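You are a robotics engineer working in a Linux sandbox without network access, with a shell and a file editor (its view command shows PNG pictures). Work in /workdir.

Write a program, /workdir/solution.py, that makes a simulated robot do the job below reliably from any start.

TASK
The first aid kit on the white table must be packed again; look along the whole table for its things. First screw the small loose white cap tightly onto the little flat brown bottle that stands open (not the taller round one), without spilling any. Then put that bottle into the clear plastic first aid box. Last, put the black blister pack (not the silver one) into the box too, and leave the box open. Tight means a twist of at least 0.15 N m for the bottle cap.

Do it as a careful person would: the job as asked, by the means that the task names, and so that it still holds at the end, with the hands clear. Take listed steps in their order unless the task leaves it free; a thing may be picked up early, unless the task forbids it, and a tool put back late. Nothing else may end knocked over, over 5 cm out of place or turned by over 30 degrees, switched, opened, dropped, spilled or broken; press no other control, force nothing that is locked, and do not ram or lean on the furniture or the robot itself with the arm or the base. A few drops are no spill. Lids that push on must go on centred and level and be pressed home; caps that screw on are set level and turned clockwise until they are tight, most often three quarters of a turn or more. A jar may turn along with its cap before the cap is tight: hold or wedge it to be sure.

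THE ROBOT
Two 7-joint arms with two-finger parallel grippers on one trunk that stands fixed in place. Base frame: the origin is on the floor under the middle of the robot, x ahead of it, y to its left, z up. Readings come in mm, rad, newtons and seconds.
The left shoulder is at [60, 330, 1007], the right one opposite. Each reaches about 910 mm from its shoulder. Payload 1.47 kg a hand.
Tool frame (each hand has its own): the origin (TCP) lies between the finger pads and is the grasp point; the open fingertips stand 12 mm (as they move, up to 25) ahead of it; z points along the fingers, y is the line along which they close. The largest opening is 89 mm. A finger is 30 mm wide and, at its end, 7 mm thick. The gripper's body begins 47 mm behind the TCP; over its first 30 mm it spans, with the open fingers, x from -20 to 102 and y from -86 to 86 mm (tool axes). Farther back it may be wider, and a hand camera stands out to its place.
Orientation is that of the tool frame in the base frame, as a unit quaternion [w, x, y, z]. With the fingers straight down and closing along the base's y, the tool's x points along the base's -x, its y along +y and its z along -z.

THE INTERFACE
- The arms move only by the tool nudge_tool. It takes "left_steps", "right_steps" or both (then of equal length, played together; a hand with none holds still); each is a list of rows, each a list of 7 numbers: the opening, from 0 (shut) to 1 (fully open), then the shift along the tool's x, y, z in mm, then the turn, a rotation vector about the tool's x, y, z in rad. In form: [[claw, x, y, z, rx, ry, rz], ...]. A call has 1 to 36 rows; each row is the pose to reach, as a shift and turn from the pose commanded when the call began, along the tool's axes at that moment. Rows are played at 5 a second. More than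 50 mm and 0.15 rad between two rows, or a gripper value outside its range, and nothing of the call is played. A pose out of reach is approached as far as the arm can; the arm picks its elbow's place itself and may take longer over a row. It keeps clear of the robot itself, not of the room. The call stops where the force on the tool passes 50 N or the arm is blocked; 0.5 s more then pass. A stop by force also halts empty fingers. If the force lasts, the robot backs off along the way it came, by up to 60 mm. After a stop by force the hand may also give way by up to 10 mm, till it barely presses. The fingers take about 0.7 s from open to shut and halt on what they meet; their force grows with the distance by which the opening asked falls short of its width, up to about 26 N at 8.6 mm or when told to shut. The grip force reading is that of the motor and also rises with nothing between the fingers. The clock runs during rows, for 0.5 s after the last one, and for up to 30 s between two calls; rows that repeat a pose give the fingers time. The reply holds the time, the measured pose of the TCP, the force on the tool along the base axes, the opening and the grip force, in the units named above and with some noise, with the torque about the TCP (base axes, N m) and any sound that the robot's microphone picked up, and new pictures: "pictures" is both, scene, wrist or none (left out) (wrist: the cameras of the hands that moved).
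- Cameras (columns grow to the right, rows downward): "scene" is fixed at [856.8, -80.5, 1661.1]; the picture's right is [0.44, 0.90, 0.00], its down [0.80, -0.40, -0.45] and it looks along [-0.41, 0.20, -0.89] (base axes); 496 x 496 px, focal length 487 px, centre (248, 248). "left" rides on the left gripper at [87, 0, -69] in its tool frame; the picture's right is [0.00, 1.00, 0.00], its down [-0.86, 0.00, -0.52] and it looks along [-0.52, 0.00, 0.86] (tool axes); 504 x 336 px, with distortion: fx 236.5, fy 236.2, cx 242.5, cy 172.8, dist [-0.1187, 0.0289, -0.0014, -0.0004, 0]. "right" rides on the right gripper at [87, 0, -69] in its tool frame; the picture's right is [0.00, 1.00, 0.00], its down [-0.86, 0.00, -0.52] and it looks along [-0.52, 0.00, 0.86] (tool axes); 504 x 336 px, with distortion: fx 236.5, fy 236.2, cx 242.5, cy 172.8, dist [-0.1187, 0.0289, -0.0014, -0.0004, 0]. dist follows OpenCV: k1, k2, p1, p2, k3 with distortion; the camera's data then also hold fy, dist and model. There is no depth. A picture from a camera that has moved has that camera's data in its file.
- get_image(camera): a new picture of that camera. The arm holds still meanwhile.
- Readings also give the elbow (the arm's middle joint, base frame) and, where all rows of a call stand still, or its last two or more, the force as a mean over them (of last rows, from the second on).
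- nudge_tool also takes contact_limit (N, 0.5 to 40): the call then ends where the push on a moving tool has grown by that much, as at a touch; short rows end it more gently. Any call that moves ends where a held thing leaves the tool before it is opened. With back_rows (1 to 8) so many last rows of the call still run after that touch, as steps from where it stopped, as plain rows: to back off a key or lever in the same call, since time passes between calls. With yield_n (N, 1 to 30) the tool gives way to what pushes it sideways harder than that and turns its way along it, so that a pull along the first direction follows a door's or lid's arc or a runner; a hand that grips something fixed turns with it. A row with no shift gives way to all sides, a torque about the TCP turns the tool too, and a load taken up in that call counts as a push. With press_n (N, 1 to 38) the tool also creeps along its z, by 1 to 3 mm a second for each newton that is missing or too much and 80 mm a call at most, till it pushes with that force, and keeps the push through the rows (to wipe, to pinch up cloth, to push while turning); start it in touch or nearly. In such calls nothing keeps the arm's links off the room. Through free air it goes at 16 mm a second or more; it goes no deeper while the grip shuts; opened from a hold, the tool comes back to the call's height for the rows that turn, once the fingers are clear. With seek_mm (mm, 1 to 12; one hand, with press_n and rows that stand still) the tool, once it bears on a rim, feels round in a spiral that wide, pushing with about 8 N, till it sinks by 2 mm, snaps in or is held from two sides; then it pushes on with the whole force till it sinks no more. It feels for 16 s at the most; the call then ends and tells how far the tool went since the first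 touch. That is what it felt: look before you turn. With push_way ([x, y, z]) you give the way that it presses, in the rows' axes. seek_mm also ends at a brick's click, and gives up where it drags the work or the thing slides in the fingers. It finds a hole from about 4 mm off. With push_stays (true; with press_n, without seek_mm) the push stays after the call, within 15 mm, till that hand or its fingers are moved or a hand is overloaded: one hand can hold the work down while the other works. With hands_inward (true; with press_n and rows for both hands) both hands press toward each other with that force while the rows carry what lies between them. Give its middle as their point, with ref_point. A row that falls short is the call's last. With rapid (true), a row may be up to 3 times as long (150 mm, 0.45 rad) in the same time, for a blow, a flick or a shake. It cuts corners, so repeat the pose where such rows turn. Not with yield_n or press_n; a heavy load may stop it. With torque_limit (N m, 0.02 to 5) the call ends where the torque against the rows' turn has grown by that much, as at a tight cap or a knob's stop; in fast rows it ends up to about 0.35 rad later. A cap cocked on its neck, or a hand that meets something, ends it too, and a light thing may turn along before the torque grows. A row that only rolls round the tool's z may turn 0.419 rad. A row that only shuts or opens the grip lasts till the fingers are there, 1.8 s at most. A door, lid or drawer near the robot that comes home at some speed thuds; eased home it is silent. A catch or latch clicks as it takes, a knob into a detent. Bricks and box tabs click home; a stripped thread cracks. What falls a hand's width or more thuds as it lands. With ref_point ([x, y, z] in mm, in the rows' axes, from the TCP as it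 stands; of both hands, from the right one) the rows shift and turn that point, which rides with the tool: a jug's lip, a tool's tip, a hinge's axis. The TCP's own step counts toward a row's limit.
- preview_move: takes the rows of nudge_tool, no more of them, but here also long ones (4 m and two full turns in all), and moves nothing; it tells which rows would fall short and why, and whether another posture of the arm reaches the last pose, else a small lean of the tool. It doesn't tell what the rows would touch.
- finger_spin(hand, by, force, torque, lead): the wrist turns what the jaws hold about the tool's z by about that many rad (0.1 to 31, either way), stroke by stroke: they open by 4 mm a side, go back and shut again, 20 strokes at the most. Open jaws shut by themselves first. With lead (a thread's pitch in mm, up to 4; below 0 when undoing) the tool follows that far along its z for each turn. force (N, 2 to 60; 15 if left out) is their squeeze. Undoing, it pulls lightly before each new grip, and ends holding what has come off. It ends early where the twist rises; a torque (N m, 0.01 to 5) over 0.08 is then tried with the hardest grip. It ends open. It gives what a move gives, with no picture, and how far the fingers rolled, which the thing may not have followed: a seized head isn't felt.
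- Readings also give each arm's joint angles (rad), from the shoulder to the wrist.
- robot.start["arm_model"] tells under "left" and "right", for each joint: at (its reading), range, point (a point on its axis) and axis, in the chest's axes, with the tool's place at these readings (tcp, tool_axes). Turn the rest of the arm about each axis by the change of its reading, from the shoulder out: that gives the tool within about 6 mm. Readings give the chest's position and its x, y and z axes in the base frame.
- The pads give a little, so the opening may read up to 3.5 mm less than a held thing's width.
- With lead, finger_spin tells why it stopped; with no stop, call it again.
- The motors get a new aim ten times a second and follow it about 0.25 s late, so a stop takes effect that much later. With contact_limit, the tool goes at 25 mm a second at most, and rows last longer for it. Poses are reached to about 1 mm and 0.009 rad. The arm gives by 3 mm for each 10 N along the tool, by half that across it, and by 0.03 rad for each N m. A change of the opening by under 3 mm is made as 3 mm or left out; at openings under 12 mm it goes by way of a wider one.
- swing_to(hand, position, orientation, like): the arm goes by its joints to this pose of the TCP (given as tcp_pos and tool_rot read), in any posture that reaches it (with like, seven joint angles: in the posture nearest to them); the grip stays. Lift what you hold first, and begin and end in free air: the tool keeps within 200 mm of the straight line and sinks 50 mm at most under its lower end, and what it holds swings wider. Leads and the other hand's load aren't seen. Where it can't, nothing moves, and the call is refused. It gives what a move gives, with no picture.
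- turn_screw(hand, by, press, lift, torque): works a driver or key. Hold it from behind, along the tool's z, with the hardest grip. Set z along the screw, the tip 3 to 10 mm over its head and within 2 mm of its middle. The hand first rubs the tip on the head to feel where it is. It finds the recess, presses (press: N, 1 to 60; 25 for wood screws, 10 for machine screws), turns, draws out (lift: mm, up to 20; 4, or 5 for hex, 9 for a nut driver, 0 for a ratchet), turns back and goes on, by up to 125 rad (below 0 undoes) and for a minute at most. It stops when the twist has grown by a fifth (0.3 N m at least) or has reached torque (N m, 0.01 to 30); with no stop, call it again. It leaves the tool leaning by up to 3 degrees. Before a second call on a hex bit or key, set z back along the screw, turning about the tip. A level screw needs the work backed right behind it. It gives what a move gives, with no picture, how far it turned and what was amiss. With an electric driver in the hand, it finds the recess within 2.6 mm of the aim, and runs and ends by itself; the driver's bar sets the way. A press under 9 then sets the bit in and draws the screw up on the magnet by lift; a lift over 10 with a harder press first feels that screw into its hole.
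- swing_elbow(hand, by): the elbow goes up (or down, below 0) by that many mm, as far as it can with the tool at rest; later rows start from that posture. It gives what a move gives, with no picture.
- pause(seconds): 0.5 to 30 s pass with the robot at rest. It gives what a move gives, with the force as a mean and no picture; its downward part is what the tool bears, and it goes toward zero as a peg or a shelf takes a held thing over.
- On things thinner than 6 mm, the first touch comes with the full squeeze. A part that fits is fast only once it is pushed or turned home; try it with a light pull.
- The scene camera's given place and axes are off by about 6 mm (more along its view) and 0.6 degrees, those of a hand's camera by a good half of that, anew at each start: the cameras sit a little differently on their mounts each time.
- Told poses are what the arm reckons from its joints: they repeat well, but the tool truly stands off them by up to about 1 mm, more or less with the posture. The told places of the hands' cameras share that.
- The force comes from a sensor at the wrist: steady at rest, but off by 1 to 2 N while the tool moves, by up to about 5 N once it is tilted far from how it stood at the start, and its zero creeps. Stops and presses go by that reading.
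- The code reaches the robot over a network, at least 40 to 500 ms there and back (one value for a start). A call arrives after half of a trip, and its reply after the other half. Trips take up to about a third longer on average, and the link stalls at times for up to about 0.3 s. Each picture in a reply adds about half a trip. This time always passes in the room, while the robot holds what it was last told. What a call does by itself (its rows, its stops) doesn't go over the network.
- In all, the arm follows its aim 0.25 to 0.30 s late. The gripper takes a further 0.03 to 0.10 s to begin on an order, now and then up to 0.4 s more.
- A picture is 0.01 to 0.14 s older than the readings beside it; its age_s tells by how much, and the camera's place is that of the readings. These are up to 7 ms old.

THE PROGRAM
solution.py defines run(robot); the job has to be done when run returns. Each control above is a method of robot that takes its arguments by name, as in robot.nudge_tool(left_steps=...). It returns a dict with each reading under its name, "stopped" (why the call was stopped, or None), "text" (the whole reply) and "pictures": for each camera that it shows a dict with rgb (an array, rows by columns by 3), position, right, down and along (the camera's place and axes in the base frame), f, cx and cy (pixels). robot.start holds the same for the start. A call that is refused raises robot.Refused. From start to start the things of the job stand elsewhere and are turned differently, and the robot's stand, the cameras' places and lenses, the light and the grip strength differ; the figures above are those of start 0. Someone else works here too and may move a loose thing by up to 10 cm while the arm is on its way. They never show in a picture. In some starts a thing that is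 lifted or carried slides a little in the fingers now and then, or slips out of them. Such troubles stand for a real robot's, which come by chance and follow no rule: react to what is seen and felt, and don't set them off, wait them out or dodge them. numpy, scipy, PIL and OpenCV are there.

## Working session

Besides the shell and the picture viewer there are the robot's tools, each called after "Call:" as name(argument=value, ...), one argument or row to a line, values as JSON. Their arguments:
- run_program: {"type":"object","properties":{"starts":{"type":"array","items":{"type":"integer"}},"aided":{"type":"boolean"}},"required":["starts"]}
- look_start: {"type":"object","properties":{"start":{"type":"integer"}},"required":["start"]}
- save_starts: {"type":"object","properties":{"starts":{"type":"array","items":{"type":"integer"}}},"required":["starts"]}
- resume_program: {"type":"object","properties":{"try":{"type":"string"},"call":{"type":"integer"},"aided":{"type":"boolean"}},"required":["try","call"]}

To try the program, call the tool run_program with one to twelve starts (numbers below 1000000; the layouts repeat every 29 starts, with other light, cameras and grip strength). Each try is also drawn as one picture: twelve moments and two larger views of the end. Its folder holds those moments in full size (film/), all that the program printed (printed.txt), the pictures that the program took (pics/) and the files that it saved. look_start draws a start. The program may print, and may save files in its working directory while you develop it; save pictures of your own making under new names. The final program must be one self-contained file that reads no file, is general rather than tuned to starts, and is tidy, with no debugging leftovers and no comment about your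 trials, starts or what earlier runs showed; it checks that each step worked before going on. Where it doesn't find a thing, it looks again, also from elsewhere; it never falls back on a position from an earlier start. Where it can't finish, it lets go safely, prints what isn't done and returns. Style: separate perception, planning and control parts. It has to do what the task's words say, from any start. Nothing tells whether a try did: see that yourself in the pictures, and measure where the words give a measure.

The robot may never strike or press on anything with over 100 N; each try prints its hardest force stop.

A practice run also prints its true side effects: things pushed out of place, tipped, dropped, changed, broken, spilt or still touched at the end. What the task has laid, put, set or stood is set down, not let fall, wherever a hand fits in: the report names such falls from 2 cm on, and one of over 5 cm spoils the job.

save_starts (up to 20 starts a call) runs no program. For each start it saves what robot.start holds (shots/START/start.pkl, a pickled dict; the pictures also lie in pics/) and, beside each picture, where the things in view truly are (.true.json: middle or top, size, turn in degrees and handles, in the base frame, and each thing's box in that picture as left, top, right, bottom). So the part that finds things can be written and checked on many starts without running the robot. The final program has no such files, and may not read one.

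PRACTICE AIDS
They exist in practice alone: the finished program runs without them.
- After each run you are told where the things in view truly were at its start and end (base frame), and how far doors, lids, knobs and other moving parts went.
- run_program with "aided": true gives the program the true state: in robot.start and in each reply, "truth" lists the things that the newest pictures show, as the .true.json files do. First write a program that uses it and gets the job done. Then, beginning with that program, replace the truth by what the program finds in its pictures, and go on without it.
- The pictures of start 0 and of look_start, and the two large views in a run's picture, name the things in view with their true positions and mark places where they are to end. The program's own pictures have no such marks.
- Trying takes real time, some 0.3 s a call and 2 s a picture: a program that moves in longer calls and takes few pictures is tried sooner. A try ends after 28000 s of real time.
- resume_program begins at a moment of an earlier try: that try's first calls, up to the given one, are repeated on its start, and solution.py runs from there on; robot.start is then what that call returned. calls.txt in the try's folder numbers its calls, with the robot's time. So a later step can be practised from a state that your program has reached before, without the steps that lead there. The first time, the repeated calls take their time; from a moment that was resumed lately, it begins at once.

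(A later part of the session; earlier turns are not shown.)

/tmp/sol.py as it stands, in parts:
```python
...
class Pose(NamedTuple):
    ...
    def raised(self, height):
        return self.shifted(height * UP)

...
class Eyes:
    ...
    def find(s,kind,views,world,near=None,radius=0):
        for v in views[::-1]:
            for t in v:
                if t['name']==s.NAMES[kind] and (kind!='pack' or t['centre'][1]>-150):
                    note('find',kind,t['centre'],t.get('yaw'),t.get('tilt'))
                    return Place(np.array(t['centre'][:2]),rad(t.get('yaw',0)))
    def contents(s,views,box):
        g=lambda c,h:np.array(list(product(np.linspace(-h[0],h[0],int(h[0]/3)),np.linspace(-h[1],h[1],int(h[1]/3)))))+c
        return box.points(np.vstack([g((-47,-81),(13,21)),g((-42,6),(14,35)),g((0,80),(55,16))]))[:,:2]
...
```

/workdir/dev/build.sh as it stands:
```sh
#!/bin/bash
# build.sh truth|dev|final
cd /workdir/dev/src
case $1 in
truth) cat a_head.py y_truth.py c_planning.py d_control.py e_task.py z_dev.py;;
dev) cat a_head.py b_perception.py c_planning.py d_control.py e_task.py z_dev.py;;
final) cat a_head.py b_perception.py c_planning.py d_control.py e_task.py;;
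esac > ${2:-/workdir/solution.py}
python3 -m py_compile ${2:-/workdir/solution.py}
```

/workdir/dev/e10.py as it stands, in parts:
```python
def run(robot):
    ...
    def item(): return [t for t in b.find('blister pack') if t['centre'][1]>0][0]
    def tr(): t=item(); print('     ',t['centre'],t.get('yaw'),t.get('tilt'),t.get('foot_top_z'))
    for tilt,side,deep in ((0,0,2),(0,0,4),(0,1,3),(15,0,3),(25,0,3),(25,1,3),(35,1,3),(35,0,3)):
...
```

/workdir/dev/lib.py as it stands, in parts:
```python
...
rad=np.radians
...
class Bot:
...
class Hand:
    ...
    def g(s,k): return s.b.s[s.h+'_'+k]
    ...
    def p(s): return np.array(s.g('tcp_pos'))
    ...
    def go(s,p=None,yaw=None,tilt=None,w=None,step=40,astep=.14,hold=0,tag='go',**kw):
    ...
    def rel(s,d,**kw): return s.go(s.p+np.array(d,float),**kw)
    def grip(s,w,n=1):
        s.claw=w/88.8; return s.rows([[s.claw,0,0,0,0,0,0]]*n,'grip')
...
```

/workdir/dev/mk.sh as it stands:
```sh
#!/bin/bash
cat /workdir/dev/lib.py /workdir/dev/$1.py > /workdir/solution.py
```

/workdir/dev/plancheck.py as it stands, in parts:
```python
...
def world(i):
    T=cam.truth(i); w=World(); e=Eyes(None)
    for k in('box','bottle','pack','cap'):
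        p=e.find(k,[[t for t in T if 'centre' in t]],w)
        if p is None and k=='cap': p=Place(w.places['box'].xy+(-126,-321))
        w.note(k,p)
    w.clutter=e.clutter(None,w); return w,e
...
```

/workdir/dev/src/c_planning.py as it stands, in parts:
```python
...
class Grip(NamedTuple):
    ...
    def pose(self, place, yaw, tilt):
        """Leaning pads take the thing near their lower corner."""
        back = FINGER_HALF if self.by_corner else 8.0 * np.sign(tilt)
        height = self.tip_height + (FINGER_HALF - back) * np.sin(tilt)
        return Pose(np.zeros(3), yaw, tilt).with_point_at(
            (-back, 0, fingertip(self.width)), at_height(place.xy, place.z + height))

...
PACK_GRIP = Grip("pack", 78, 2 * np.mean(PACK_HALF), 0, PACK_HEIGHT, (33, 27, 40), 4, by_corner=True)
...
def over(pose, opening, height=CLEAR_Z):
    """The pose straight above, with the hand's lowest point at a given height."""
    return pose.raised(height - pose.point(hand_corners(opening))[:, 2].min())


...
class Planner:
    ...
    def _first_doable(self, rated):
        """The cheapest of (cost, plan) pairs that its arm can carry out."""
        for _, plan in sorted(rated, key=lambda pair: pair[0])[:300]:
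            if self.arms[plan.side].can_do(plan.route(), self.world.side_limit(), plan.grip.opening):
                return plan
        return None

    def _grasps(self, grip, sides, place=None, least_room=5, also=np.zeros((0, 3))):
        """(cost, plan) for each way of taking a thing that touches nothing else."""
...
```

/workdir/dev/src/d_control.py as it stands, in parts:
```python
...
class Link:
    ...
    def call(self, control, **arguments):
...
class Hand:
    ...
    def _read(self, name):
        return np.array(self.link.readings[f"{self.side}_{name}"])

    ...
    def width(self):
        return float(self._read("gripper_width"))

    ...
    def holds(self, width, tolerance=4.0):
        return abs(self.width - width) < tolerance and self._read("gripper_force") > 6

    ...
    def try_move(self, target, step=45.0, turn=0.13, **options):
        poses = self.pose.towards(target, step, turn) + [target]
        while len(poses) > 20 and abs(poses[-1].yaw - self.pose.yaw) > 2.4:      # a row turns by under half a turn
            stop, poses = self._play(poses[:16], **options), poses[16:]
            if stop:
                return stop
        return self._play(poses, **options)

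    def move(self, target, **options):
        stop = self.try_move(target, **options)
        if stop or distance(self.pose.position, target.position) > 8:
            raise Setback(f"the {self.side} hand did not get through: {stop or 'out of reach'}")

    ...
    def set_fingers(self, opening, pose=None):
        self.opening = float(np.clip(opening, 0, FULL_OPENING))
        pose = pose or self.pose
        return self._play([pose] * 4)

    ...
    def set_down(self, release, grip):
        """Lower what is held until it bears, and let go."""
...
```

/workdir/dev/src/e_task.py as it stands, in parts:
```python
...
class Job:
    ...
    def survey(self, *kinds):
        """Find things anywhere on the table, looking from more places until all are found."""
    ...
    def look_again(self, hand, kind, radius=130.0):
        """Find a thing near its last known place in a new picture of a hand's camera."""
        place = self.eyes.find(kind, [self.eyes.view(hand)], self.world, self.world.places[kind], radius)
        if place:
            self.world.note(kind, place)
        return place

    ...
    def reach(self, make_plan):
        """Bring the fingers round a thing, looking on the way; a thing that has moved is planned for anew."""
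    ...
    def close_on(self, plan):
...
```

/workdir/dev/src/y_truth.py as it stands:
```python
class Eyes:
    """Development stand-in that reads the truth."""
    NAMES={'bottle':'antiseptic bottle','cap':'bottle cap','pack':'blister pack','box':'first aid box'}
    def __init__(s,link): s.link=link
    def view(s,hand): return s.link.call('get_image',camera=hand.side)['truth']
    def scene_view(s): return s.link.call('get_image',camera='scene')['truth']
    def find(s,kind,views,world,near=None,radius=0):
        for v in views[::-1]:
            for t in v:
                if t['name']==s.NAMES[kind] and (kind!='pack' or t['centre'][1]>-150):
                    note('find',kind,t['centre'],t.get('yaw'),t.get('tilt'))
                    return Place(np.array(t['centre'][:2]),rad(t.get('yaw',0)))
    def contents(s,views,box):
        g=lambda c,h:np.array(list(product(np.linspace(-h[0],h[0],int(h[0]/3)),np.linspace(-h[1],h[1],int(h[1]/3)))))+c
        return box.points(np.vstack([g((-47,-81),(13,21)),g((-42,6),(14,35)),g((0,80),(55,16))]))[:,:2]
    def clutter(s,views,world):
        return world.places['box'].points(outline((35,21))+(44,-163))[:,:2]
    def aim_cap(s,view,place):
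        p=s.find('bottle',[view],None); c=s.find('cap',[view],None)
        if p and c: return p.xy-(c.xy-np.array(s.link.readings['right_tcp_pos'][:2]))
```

```bash
cd /workdir/dev; cat > e13.py <<'E'
def run(robot):
    b=Bot(robot); L=b.L; L.yaw0=0; L.show=lambda t:None; last=[None]
    def bt(): return b.find('antiseptic bottle')[0]
    def st(tag=''):
        t=bt(); d=np.round(np.array(t['centre'])-L.p,0)
        if last[0] is None or abs(d-last[0]).max()>1.5 or L.g('gripper_force')<15: print(tag,b.s['t'],L.p,d,t['tilt'],L.g('gripper_width'),L.g('gripper_force'),(b.s['stopped'] or '')[30:60]); last[0]=d
    for rep in range(4):
        t=bt(); c=np.array(t['centre'][:2]); yaw=rad((t['yaw']+90)%180-90)
        L.go([*c,860],yaw,0,w=50,hold=3); L.go([*c,730+24+24.8],step=10,hold=1); L.grip(36,3); L.grip(19,4); last[0]=None; st('grip')
        for k in range(10): L.rel([0,0,10]); st('up')
        for k in range(8): b.call('pause',seconds=1); st('wait')
        for k in range(12): L.rel([0,20 if k<6 else -20,0]); st('side')
        L.go([*c,L.p[2]]); d=bt()['foot_top_z'][0]-730; L.rel([0,0,-d+3],step=10); st('down'); L.rel([0,0,-8],step=1,contact_limit=3); L.grip(50,3); L.rel([0,0,60])
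E
./mk.sh e13
```

```text
(no output)
```

Call:
resume_program(
  try="022_start2",
  call=90,
  aided=true,
)

```text
start 2: the program ran to its end; ended at 389 s after 156 calls; force stops 0; side effects: none; picture: runs/024_start2/film.png
truly, at the start (base frame, mm): antiseptic bottle middle [536.0, 169.0, 773.0], turned -73.0 degrees; first aid box middle [736.0, 211.0, 770.0], turned 1.0 degrees; blister pack middle [716.0, 421.0, 732.0], turned 146.0 degrees; bottle cap middle [610.0, -110.0, 737.0], turned 0.0 degrees; contents list middle [585.0, -345.0, 731.0], its own corners [[538.0, -422.0, 730.0], [643.0, -415.0, 730.0], [632.0, -268.0, 730.0], [528.0, -275.0, 731.0]], 100% lying open; surgical tape roll middle [689.0, 130.0, 757.0], turned 90.0 degrees; blister pack middle [695.0, -310.0, 732.0], turned 14.0 degrees
truly, at the end (base frame, mm): antiseptic bottle middle [563.0, -34.0, 773.0], turned -55.0 degrees; first aid box middle [736.0, 211.0, 770.0], turned 1.0 degrees; blister pack middle [716.0, 421.0, 732.0], turned 146.0 degrees; bottle cap middle [563.0, -34.0, 813.0], turned 4.0 degrees; surgical tape roll middle [689.0, 130.0, 757.0], turned 90.0 degrees; crepe bandage middle [780.0, 48.0, 750.0]; gauze bandage middle [694.0, 217.0, 751.0]; first aid lid middle [736.0, 210.0, 736.0], turned -179.0 degrees; blister pack middle [695.0, -310.0, 732.0], turned 14.0 degrees; contents list middle [585.0, -345.0, 731.0], its own corners [[538.0, -422.0, 730.0], [643.0, -415.0, 730.0], [632.0, -268.0, 730.0], [528.0, -275.0, 731.0]], 100% lying open; rubber stamp middle [550.0, -525.0, 769.0], turned 80.0 degrees; Monday lid middle [772.0, -322.0, 754.0], turned to -0.0 degrees (shut 0.0, open 125.0); cotton wool roll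 middle [737.0, 288.0, 753.0]; Tuesday lid middle [798.0, -321.0, 754.0], turned to -0.0 degrees (shut 0.0, open 125.0); plaster strip middle [868.0, 172.0, 731.0], its own corners [[825.0, 106.0, 731.0], [911.0, 106.0, 731.0], [911.0, 238.0, 731.0], [825.0, 238.0, 730.0]], 100% lying open; hand gel pump bottle middle [560.0, -615.0, 818.0], turned 100.0 degrees
truly, parts that move: Monday lid turns from 0 (shut) to 125 (open) degrees: -0 at the start, -0 to -0 on the way, -0 at the end; tweezer arm turns from 0 (shut) to 2 (open) degrees: -0 at the start, -0 to -0 on the way, -0 at the end; Tuesday lid turns from 0 (shut) to 125 (open) degrees: -0 at the start, -0 to -0 on the way, -0 at the end; Wednesday lid turns from 0 (shut) to 125 (open) degrees: -0 at the start, -0 to -0 on the way, -0 at the end; Thursday lid turns from 0 (shut) to 125 (open) degrees: -0 at the start, -0 to -0 on the way, -0 at the end; Friday lid turns from 0 (shut) to 125 (open) degrees: -0 at the start, -0 to -0 on the way, -0 at the end; Saturday lid turns from 0 (shut) to 125 (open) degrees: -0 at the start, -0 to -0 on the way, -0 at the end
grip 174.7 [557.3 -19.8 778.9] [-0.  1. -5.] 0 28.1 27.6 
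up 177.8 [556.9 -19.3 809.3] [ -2.   3. -31.] 12 28.1 0.2 
up 181.1 [556.6 -19.6 839.1] [  1.  -5. -61.] 6 28.1 0.0 
up 182.7 [557.  -19.  848.6] [  8. -15. -65.] 3 21.7 16.3 
grip 230.3 [564.  -35.  778.7] [ 0.  0. -5.] 0 28.1 23.6 
up 234.7 [564.  -35.2 819.6] [ -3.   4. -46.] 0 25.5 17.8 
grip 285.4 [560.5 -31.9 779.4] [ 0. -0. -5.] 0 28.1 23.5 
grip 341.2 [563.7 -33.4 779.1] [-1.  1. -5.] 0 28.1 22.2 
up 347.9 [563.8 -33.  838.2] [-1.  1. -8.] 0 28.1 22.3 
up 349.0 [563.6 -33.  848.8] [ -1.   1. -12.] 1 28.1 22.5 
down 383.8 [563.5 -34.7 791.6] [ -0.   1. -18.] 0 28.1 22.1
```

```bash
cd /workdir/dev; cat > e13.py <<'E'
def run(robot):
    b=Bot(robot); L=b.L; L.yaw0=0; L.show=lambda t:None; last=[None]; ev=[]; t0=[0]
    def bt(): return b.find('antiseptic bottle')[0]
    def st(tag=''):
        t=bt(); d=np.round(np.array(t['centre'])-L.p,0)
        if last[0] is not None and (abs(d[2]-last[0][2])>1.5 or L.g('gripper_force')<15): ev.append(f"{tag}@{b.s['t']-t0[0]:.0f}s:{d[2]-last[0][2]:.0f}/t{t['tilt']}/F{L.g('gripper_force'):.0f}"); last[0]=d
        if last[0] is None: last[0]=d
        return L.g('gripper_width')>26
    for rep in range(16):
        t=bt(); c=np.array(t['centre'][:2]); yaw=rad((t['yaw']+90)%180-90)
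        if t['tilt']>20: print('fell'); break
        L.go([*c,870],w=50,hold=3); L.go([*c,870],yaw,0); L.go([*c,730+24+24.8],step=20,hold=1); L.grip(36,3); L.grip(19,4); last[0]=None; st('grip'); t0[0]=b.s['t']; ev.clear()
        H=(100,100,10,10)[rep%4]
        L.rel([0,0,H],step=25); ok=st('up')
        for k in range(12):
            if not ok: break
            if rep%2: L.rel([0,60 if k%2==0 else -60,0],step=15)
            else: b.call('pause',seconds=1.5)
            ok=st('side' if rep%2 else 'wait')
        if ok:
            d=bt()['foot_top_z'][0]-730; L.go([*c,L.p[2]-d+3],step=20); st('down'); L.rel([0,0,-8],step=1,contact_limit=3)
        print(rep,H,'move' if rep%2 else 'still',*ev); L.grip(50,3); L.go([*L.p[:2],870])
E
./mk.sh e13
```

```text
(no output)
```

Call:
resume_program(
  try="022_start2",
  call=90,
  aided=true,
)

```text
start 2: the program ran to its end; ended at 631 s after 252 calls; force stops 0; side effects: none; picture: runs/025_start2/film.png
truly, at the start (base frame, mm): antiseptic bottle middle [536.0, 169.0, 773.0], turned -73.0 degrees; first aid box middle [736.0, 211.0, 770.0], turned 1.0 degrees; blister pack middle [716.0, 421.0, 732.0], turned 146.0 degrees; bottle cap middle [610.0, -110.0, 737.0], turned 0.0 degrees; contents list middle [585.0, -345.0, 731.0], its own corners [[538.0, -422.0, 730.0], [643.0, -415.0, 730.0], [632.0, -268.0, 730.0], [528.0, -275.0, 731.0]], 100% lying open; surgical tape roll middle [689.0, 130.0, 757.0], turned 90.0 degrees; blister pack middle [695.0, -310.0, 732.0], turned 14.0 degrees
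truly, at the end (base frame, mm): antiseptic bottle middle [554.0, 54.0, 756.0], turned 93.0 degrees; first aid box middle [736.0, 211.0, 770.0], turned 1.0 degrees; blister pack middle [716.0, 421.0, 732.0], turned 146.0 degrees; bottle cap middle [554.0, 94.0, 756.0], turned 0.0 degrees; surgical tape roll middle [689.0, 130.0, 757.0], turned 90.0 degrees; crepe bandage middle [780.0, 48.0, 750.0]; gauze bandage middle [694.0, 217.0, 751.0]; first aid lid middle [736.0, 210.0, 736.0], turned -179.0 degrees; contents list middle [585.0, -345.0, 731.0], its own corners [[538.0, -422.0, 730.0], [643.0, -415.0, 730.0], [632.0, -268.0, 730.0], [528.0, -275.0, 731.0]], 100% lying open; rubber stamp middle [550.0, -525.0, 769.0], turned 80.0 degrees; cotton wool roll middle [737.0, 288.0, 753.0]; plaster strip middle [868.0, 172.0, 731.0], its own corners [[825.0, 106.0, 731.0], [911.0, 106.0, 731.0], [911.0, 238.0, 731.0], [825.0, 238.0, 730.0]], 100% lying open; gauze swab middle [893.0, 136.0, 732.0], its own corners [[868.0, 93.0, 734.0], [936.0, 112.0, 731.0], [917.0, 179.0, 732.0], [850.0, 160.0, 732.0]], 100% lying open; hand gel pump bottle middle [560.0, -615.0, 818.0], turned 100.0 degrees; clear plastic bag middle [893.0, 168.0, 732.0]; wipe sachet middle [844.0, 307.0, 732.0]
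0 100 still
1 100 move up@2s:-101/t0/F0
2 10 still
3 10 move side@3s:-10/t0/F28
4 100 still up@2s:-101/t0/F0
5 100 move up@2s:-101/t0/F0
6 10 still
7 10 move
8 100 still
9 100 move up@2s:-63/t16/F18
10 10 still
11 10 move side@3s:-10/t0/F23
12 100 still up@2s:-9/t0/F28
13 100 move up@2s:-42/t36/F23
fell
```

```bash
cd /workdir/runs; for d in 021_start0 021_start4 022_start*; do echo -n "$d: "; grep -E 'close_on/set_fingers|set_down/set_fingers|seat_cap/feel_down|seat_cap/seek' $d/log.txt | awk '{split($5,a,","); z=a[3]; sub(/\]/,"",z); n=split($4,b,"/"); tag=substr(b[n-1],1,3); if ($4 ~ /close_on/) {split($10,w,"/"); if (w[2]+0<5) next}; printf "%s:%s(%s) ", tag, z, $7}'; echo; done; grep -B3 -A3 "50 N\|passed" 022_start20/log.txt | sed 's/ q\[[^]]*\]//' | cut -c1-220 | head -20
```

```text
021_start0: clo:830.4(t0) set:830.6(t-0) clo:781.0(t-45) clo:757.1(t0) sea:836.5(t0) clo:833.3(t12) set:839.4(t12) set:763.1(t12) 
021_start4: clo:830.8(t12) set:830.9(t12) clo:781.0(t-45) clo:757.3(t-0) sea:844.2(t-0) sea:844.4(t0) sea:844.1(t-0) sea:836.6(t0) clo:830.8(t-0) set:836.6(t-0) set:761.6(t12) 
022_start1: clo:830.8(t-0) set:830.7(t-0) clo:780.8(t-45) clo:756.9(t-0) sea:843.8(t0) sea:836.1(t-0) clo:831.3(t0) set:837.3(t-0) 
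022_start10: clo:830.7(t0) set:830.8(t-0) clo:781.5(t-45) clo:757.3(t-1) sea:843.3(t0) sea:835.4(t0) clo:833.9(t12) set:839.6(t12) 
022_start16: clo:834.4(t12) 
022_start2: clo:831.7(t-0) set:832.4(t-0) clo:781.1(t-45) clo:756.7(t0) sea:843.8(t0) sea:835.8(t0) clo:831.6(t-0) 
022_start20: clo:831.0(t-0) set:831.3(t0) clo:781.7(t-45) clo:757.6(t0) sea:844.4(t0) sea:836.6(t-0) clo:831.4(t0) set:837.4(t-0) set:761.7(t22) 
022_start21: clo:835.0(t22) 
022_start23: clo:831.4(t-0) set:836.3(t0) clo:781.4(t-45) clo:756.9(t-0) sea:843.9(t0) sea:836.0(t0) clo:831.2(t0) set:836.1(t0) 
022_start28: clo:830.8(t-0) set:836.7(t-0) clo:781.7(t-45) clo:757.5(t0) sea:843.7(t-0) sea:835.4(t0) clo:831.3(t0) 
022_start3: clo:831.5(t0) set:831.5(t-0) clo:781.6(t-45) clo:757.5(t-0) sea:843.8(t0) sea:836.0(t0) clo:831.2(t0) set:837.3(t0) 
022_start5: clo:831.2(t-0) set:831.2(t0) clo:781.3(t-45) clo:757.7(t0) sea:844.0(t-0) sea:836.3(t-0) clo:831.2(t-0) 
022_start8: clo:831.0(t-0) set:831.2(t-0) clo:780.8(t-45) clo:757.0(t-0) sea:844.2(t0) sea:836.0(t-0) clo:833.9(t12) set:839.8(t12) set:767.0(t22) 
022_start9: clo:831.7(t0) set:831.7(t0) clo:780.6(t-45) clo:756.8(t0) sea:843.4(t0) sea:836.3(t1) clo:830.8(t0) set:836.6(t-0) set:760.5(t0) 
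112 232.0 l stow_pack/reach/move [625.8,451.3,767.8] y-22 t0 F[0.1,0.4,-0.2] Tz0.0 w23.6/0.0 e368  
113 235.3 l stow_pack/drag/feel_down [626.0,450.8,759.1] y-22 t-0 F[-0.3,0.2,0.4] Tz-0.01 w23.6/0.0 e367 t hand): the force on the tool changed by as much as was asked; the comma 
114 239.0 l stow_pack/drag [576.0,451.8,758.9] y-47 t0 F[1.0,0.7,4.4] Tz0.0 w23.6/0.1 e378  
115 240.5 l stow_pack/drag [574.6,451.1,759.2] y-47 t-0 F[-0.3,0.2,0.3] Tz0.0 w23.6/0.2 e377  hand): the force on the tool passed its limit at 50 N (the readings are  
116 243.1 l stow_pack/move [574.4,451.3,880.3] y-47 t-0 F[-0.1,0.3,0.1] Tz-0.02 w23.6/0.1 e363  
117 stow_pack/look_again/view pic left
    # find pack [579.0, 452.0, 732.0] -91.0 0
```

```bash
cd /workdir/dev; cat > x.sh <<'E'
#!/bin/bash
# x.sh experiment [truth|dev]: the real program with run() replaced
cd /workdir/dev; ./build.sh ${2:-truth} /tmp/x.py; (cat /tmp/x.py; cat $1.py; echo "_run=experiment") > /workdir/solution.py; python3 -m py_compile /workdir/solution.py
E
chmod +x x.sh; cat > x1.py <<'E'
def experiment(robot):
    J=Job(robot); J.survey("box","bottle","cap","pack"); del J.world.places['cap']; L=J.left; P=J.planner
    J.world.contents=J.eyes.contents(None,J.world.places['box'])
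    def tr(): return [t for t in J.link.truth if t['name']=='blister pack' and t['centre'][1]>-150][0]
    for rep in range(7):
        try:
            plan=J.reach(lambda:P._first_doable([(c,p._replace(lift=60)) for c,p in P._grasps(PACK_GRIP,['left'])]))
            if plan is None: print('no plan'); break
            J.close_on(plan); out=[f'{rep} t{np.degrees(plan.grasp.tilt):.0f} w{L.width}/{L._read("gripper_force")}']; g=plan.grasp
            def st(tag):
                t=tr(); ok=L.holds(61.5,5); out.append(f"{tag}:{t['centre'][2]-L.pose.position[2]:.0f}/{t['tilt']}" if ok else tag+' LOST'); return ok
            steps=[('u',g.raised(20)),('u',g.raised(40))]+[('wait',None)]*2+[('m',g.raised(40-25*(k%2==0))) for k in range(10)]
            for tag,p in steps:
                L.try_move(p,step=20) if p else J.link.call('pause',seconds=3)
                if not st(tag): break
            else: L.set_down(g,PACK_GRIP)
            print(*(out if len(out)<8 else out[:5]+out[-2:]),len(out)); L.set_fingers(78); L.move(over(L.pose,78)); J.look_again(L,'pack')
        except Setback as e: print(e)
E
./x.sh x1
```

```text
(no output)
```

Call:
run_program(
  starts=[1,3,4],
  aided=true,
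)

```text
start 1: the program ran to its end; ended at 264 s after 193 calls; force stops 1, the hardest at 50 N; side effects: blister pack was let fall 3 cm into its place; picture: runs/026_start1/film.png
truly, at the start (base frame, mm): antiseptic bottle middle [540.0, -3.0, 773.0], turned 58.0 degrees; first aid box middle [686.0, 261.0, 770.0], turned 1.0 degrees; blister pack middle [533.0, 423.0, 732.0], turned -47.0 degrees; bottle cap middle [560.0, -60.0, 737.0], turned 0.0 degrees; contents list middle [535.0, -295.0, 731.0], its own corners [[488.0, -372.0, 730.0], [593.0, -365.0, 730.0], [582.0, -218.0, 730.0], [478.0, -225.0, 731.0]], 100% lying open
truly, at the end (base frame, mm): antiseptic bottle middle [540.0, -3.0, 773.0], turned 58.0 degrees; first aid box middle [686.0, 261.0, 770.0], turned 1.0 degrees; blister pack middle [538.0, 349.0, 732.0], turned -59.0 degrees; gauze bandage middle [644.0, 267.0, 751.0]; cotton wool roll middle [687.0, 338.0, 753.0]; first aid lid middle [686.0, 260.0, 736.0], turned -179.0 degrees; surgical tape roll middle [639.0, 180.0, 757.0], turned 90.0 degrees; wipe sachet middle [794.0, 357.0, 732.0]; contents list middle [535.0, -295.0, 731.0], its own corners [[488.0, -372.0, 730.0], [593.0, -365.0, 730.0], [582.0, -218.0, 730.0], [478.0, -225.0, 731.0]], 100% lying open; rubber stamp middle [500.0, -475.0, 769.0], turned 80.0 degrees; lid middle [605.0, -540.0, 859.0], turned 80.0 degrees; hand gel pump bottle middle [510.0, -565.0, 818.0], turned 100.0 degrees; crepe bandage middle [730.0, 98.0, 750.0]; plaster strip middle [818.0, 222.0, 731.0], its own corners [[775.0, 156.0, 731.0], [861.0, 156.0, 731.0], [861.0, 288.0, 731.0], [775.0, 288.0, 730.0]], 100% lying open; burn gel sachet middle [848.0,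 330.0, 732.0]; inspection card middle [605.0, -435.0, 730.0], its own corners [[552.0, -478.0, 730.0], [662.0, -472.0, 730.0], [658.0, -392.0, 730.0], [548.0, -398.0, 730.0]], 100% lying open
truly, parts that move: Monday lid turns from 0 (shut) to 125 (open) degrees: -0 at the start, -0 to -0 on the way, -0 at the end; tweezer arm turns from 0 (shut) to 2 (open) degrees: -0 at the start, -0 to -0 on the way, -0 at the end; Tuesday lid turns from 0 (shut) to 125 (open) degrees: -0 at the start, -0 to -0 on the way, -0 at the end; Wednesday lid turns from 0 (shut) to 125 (open) degrees: -0 at the start, -0 to -0 on the way, -0 at the end; Thursday lid turns from 0 (shut) to 125 (open) degrees: -0 at the start, -0 to -0 on the way, -0 at the end; Friday lid turns from 0 (shut) to 125 (open) degrees: -0 at the start, -0 to -0 on the way, -0 at the end; Saturday lid turns from 0 (shut) to 125 (open) degrees: -0 at the start, -0 to -0 on the way, -0 at the end; Sunday lid turns from 0 (shut) to 125 (open) degrees: -0 at the start, -0 to -0 on the way, -0 at the end
0 t40 w59.3/16.3 u:-24/1 u:-24/1 wait:-24/1 wait:-24/1 m:-24/1 m:-23/1 15
the fingers did not close on the black blister pack
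2 t40 w59.7/18.2 u:-24/1 u:-24/1 wait:-23/1 wait:-23/1 m:-24/1 m:-24/1 15
3 t40 w63.2/23.3 u LOST 2
4 t40 w59.7/18.0 u:-24/2 u:-23/1 wait:-24/1 wait:-24/1 m:-24/1 m:-23/1 15
5 t40 w63.6/24.4 u:-23/0 u LOST 3
6 t40 w60.1/18.3 u:-24/2 u:-24/1 wait:-24/1 wait:-24/1 m LOST 6

start 3: the program ran to its end; ended at 26 s after 16 calls; force stops 0; side effects: none; picture: runs/026_start3/film.png
truly, at the start (base frame, mm): antiseptic bottle middle [552.0, -126.0, 773.0], turned -121.0 degrees; first aid box middle [736.0, 211.0, 770.0], turned 1.0 degrees; blister pack middle [590.0, 397.0, 732.0], turned 82.0 degrees; bottle cap middle [610.0, -110.0, 737.0], turned 0.0 degrees; contents list middle [585.0, -345.0, 731.0], its own corners [[538.0, -422.0, 730.0], [643.0, -415.0, 730.0], [632.0, -268.0, 730.0], [528.0, -275.0, 731.0]], 100% lying open; blister pack middle [695.0, -310.0, 732.0], turned 14.0 degrees
truly, at the end (base frame, mm): antiseptic bottle middle [552.0, -126.0, 773.0], turned -121.0 degrees; first aid box middle [736.0, 211.0, 770.0], turned 1.0 degrees; blister pack middle [572.0, 346.0, 732.0], turned 83.0 degrees; cotton wool roll middle [737.0, 288.0, 753.0]; gauze bandage middle [694.0, 217.0, 751.0]; first aid lid middle [736.0, 210.0, 736.0], turned -179.0 degrees; wipe sachet middle [844.0, 307.0, 732.0]; surgical tape roll middle [689.0, 130.0, 757.0], turned 90.0 degrees; contents list middle [585.0, -345.0, 731.0], its own corners [[538.0, -422.0, 730.0], [643.0, -415.0, 730.0], [632.0, -268.0, 730.0], [528.0, -275.0, 731.0]], 100% lying open; burn gel sachet middle [898.0, 280.0, 732.0]; rubber stamp middle [550.0, -525.0, 769.0], turned 80.0 degrees; plaster strip middle [868.0, 172.0, 731.0], its own corners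 [[825.0, 106.0, 731.0], [911.0, 106.0, 731.0], [911.0, 238.0, 731.0], [825.0, 238.0, 730.0]], 100% lying open; clear plastic bag middle [893.0, 168.0, 732.0]; hand gel pump bottle middle [560.0, -615.0, 818.0], turned 100.0 degrees; blister pack middle [695.0, -310.0, 732.0], turned 14.0 degrees; bottle cap middle [610.0, -110.0, 737.0], turned 0.0 degrees
truly, parts that move: Monday lid turns from 0 (shut) to 125 (open) degrees: -0 at the start, -0 to -0 on the way, -0 at the end; tweezer arm turns from 0 (shut) to 2 (open) degrees: -0 at the start, -0 to -0 on the way, -0 at the end; Tuesday lid turns from 0 (shut) to 125 (open) degrees: -0 at the start, -0 to -0 on the way, -0 at the end; Wednesday lid turns from 0 (shut) to 125 (open) degrees: -0 at the start, -0 to -0 on the way, -0 at the end; Thursday lid turns from 0 (shut) to 125 (open) degrees: -0 at the start, -0 to -0 on the way, -0 at the end; Friday lid turns from 0 (shut) to 125 (open) degrees: -0 at the start, -0 to -0 on the way, -0 at the end; Saturday lid turns from 0 (shut) to 125 (open) degrees: -0 at the start, -0 to -0 on the way, -0 at the end
no plan

start 4: the program ran to its end; ended at 394 s after 247 calls; force stops 0; side effects: none; picture: runs/026_start4/film.png
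truly, at the start (base frame, mm): antiseptic bottle middle [746.0, -43.0, 773.0], turned -75.0 degrees; first aid box middle [636.0, 211.0, 770.0], turned 1.0 degrees; blister pack middle [456.0, 392.0, 732.0], turned 88.0 degrees; bottle cap middle [510.0, -110.0, 737.0], turned 0.0 degrees; gauze bandage middle [594.0, 217.0, 751.0]; surgical tape roll middle [589.0, 130.0, 757.0], turned 90.0 degrees; cotton wool roll middle [637.0, 288.0, 753.0]; contents list middle [485.0, -345.0, 731.0], its own corners [[438.0, -422.0, 730.0], [543.0, -415.0, 730.0], [532.0, -268.0, 730.0], [428.0, -275.0, 731.0]], 100% lying open
truly, at the end (base frame, mm): antiseptic bottle middle [746.0, -43.0, 773.0], turned -75.0 degrees; first aid box middle [636.0, 211.0, 770.0], turned 1.0 degrees; blister pack middle [462.0, 401.0, 732.0], turned 87.0 degrees; cotton wool roll middle [637.0, 288.0, 753.0]; gauze bandage middle [594.0, 217.0, 751.0]; contents list middle [485.0, -345.0, 731.0], its own corners [[438.0, -422.0, 730.0], [543.0, -415.0, 730.0], [532.0, -268.0, 730.0], [428.0, -275.0, 731.0]], 100% lying open; first aid lid middle [636.0, 210.0, 736.0], turned -179.0 degrees; surgical tape roll middle [589.0, 130.0, 757.0], turned 90.0 degrees; wipe sachet middle [744.0, 307.0, 732.0]; blister pack middle [595.0, -310.0, 732.0], turned 14.0 degrees; rubber stamp middle [450.0, -525.0, 769.0], turned 80.0 degrees; lid middle [555.0, -590.0, 859.0], turned 80.0 degrees; tweezer arm middle [607.0, -391.0, 735.0], turned to -0.0 degrees (shut 0.0, open 2.0); tweezers middle [600.0, -390.0, 732.0], turned 84.0 degrees; inspection card middle [555.0, -485.0, 730.0], its own corners [[502.0, -528.0, 730.0], [612.0, -522.0, 730.0], [608.0, -442.0, 730.0], [498.0, -448.0,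 730.0]], 100% lying open; Monday lid middle [672.0, -322.0, 754.0], turned to -0.0 degrees (shut 0.0, open 125.0)
truly, parts that move: Monday lid turns from 0 (shut) to 125 (open) degrees: -0 at the start, -0 to -0 on the way, -0 at the end; Tuesday lid turns from 0 (shut) to 125 (open) degrees: -0 at the start, -0 to -0 on the way, -0 at the end; Wednesday lid turns from 0 (shut) to 125 (open) degrees: -0 at the start, -0 to -0 on the way, -0 at the end; tweezer arm turns from 0 (shut) to 2 (open) degrees: -0 at the start, -0 to -0 on the way, -0 at the end; Thursday lid turns from 0 (shut) to 125 (open) degrees: -0 at the start, -0 to -0 on the way, -0 at the end; Friday lid turns from 0 (shut) to 125 (open) degrees: -0 at the start, -0 to -0 on the way, -0 at the end; Saturday lid turns from 0 (shut) to 125 (open) degrees: -0 at the start, -0 to -0 on the way, -0 at the end; Sunday lid turns from 0 (shut) to 125 (open) degrees: -0 at the start, -0 to -0 on the way, -0 at the end
0 t33 w58.1/17.3 u:-25/0 u:-24/0 wait:-24/0 wait:-24/0 m:-24/0 m:-24/0 15
1 t33 w58.1/16.3 u:-25/1 u:-24/0 wait:-24/0 wait:-24/0 m:-24/1 m:-24/0 15
2 t33 w58.1/17.3 u:-24/0 u:-25/0 wait:-25/0 wait:-25/0 m:-25/0 m:-24/0 15
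3 t33 w58.1/17.8 u:-24/1 u:-25/0 wait:-25/0 wait:-25/0 m:-25/0 m:-24/0 15
4 t33 w58.1/17.4 u:-24/1 u:-25/0 wait:-24/0 wait:-24/0 m:-24/0 m:-25/0 15
5 t33 w58.1/15.5 u:-25/0 u:-24/0 wait:-24/0 wait:-24/0 m:-25/0 m:-24/1 15
6 t33 w58.1/17.3 u:-25/1 u:-25/0 wait:-24/0 wait:-24/0 m:-25/0 m:-24/0 15
```

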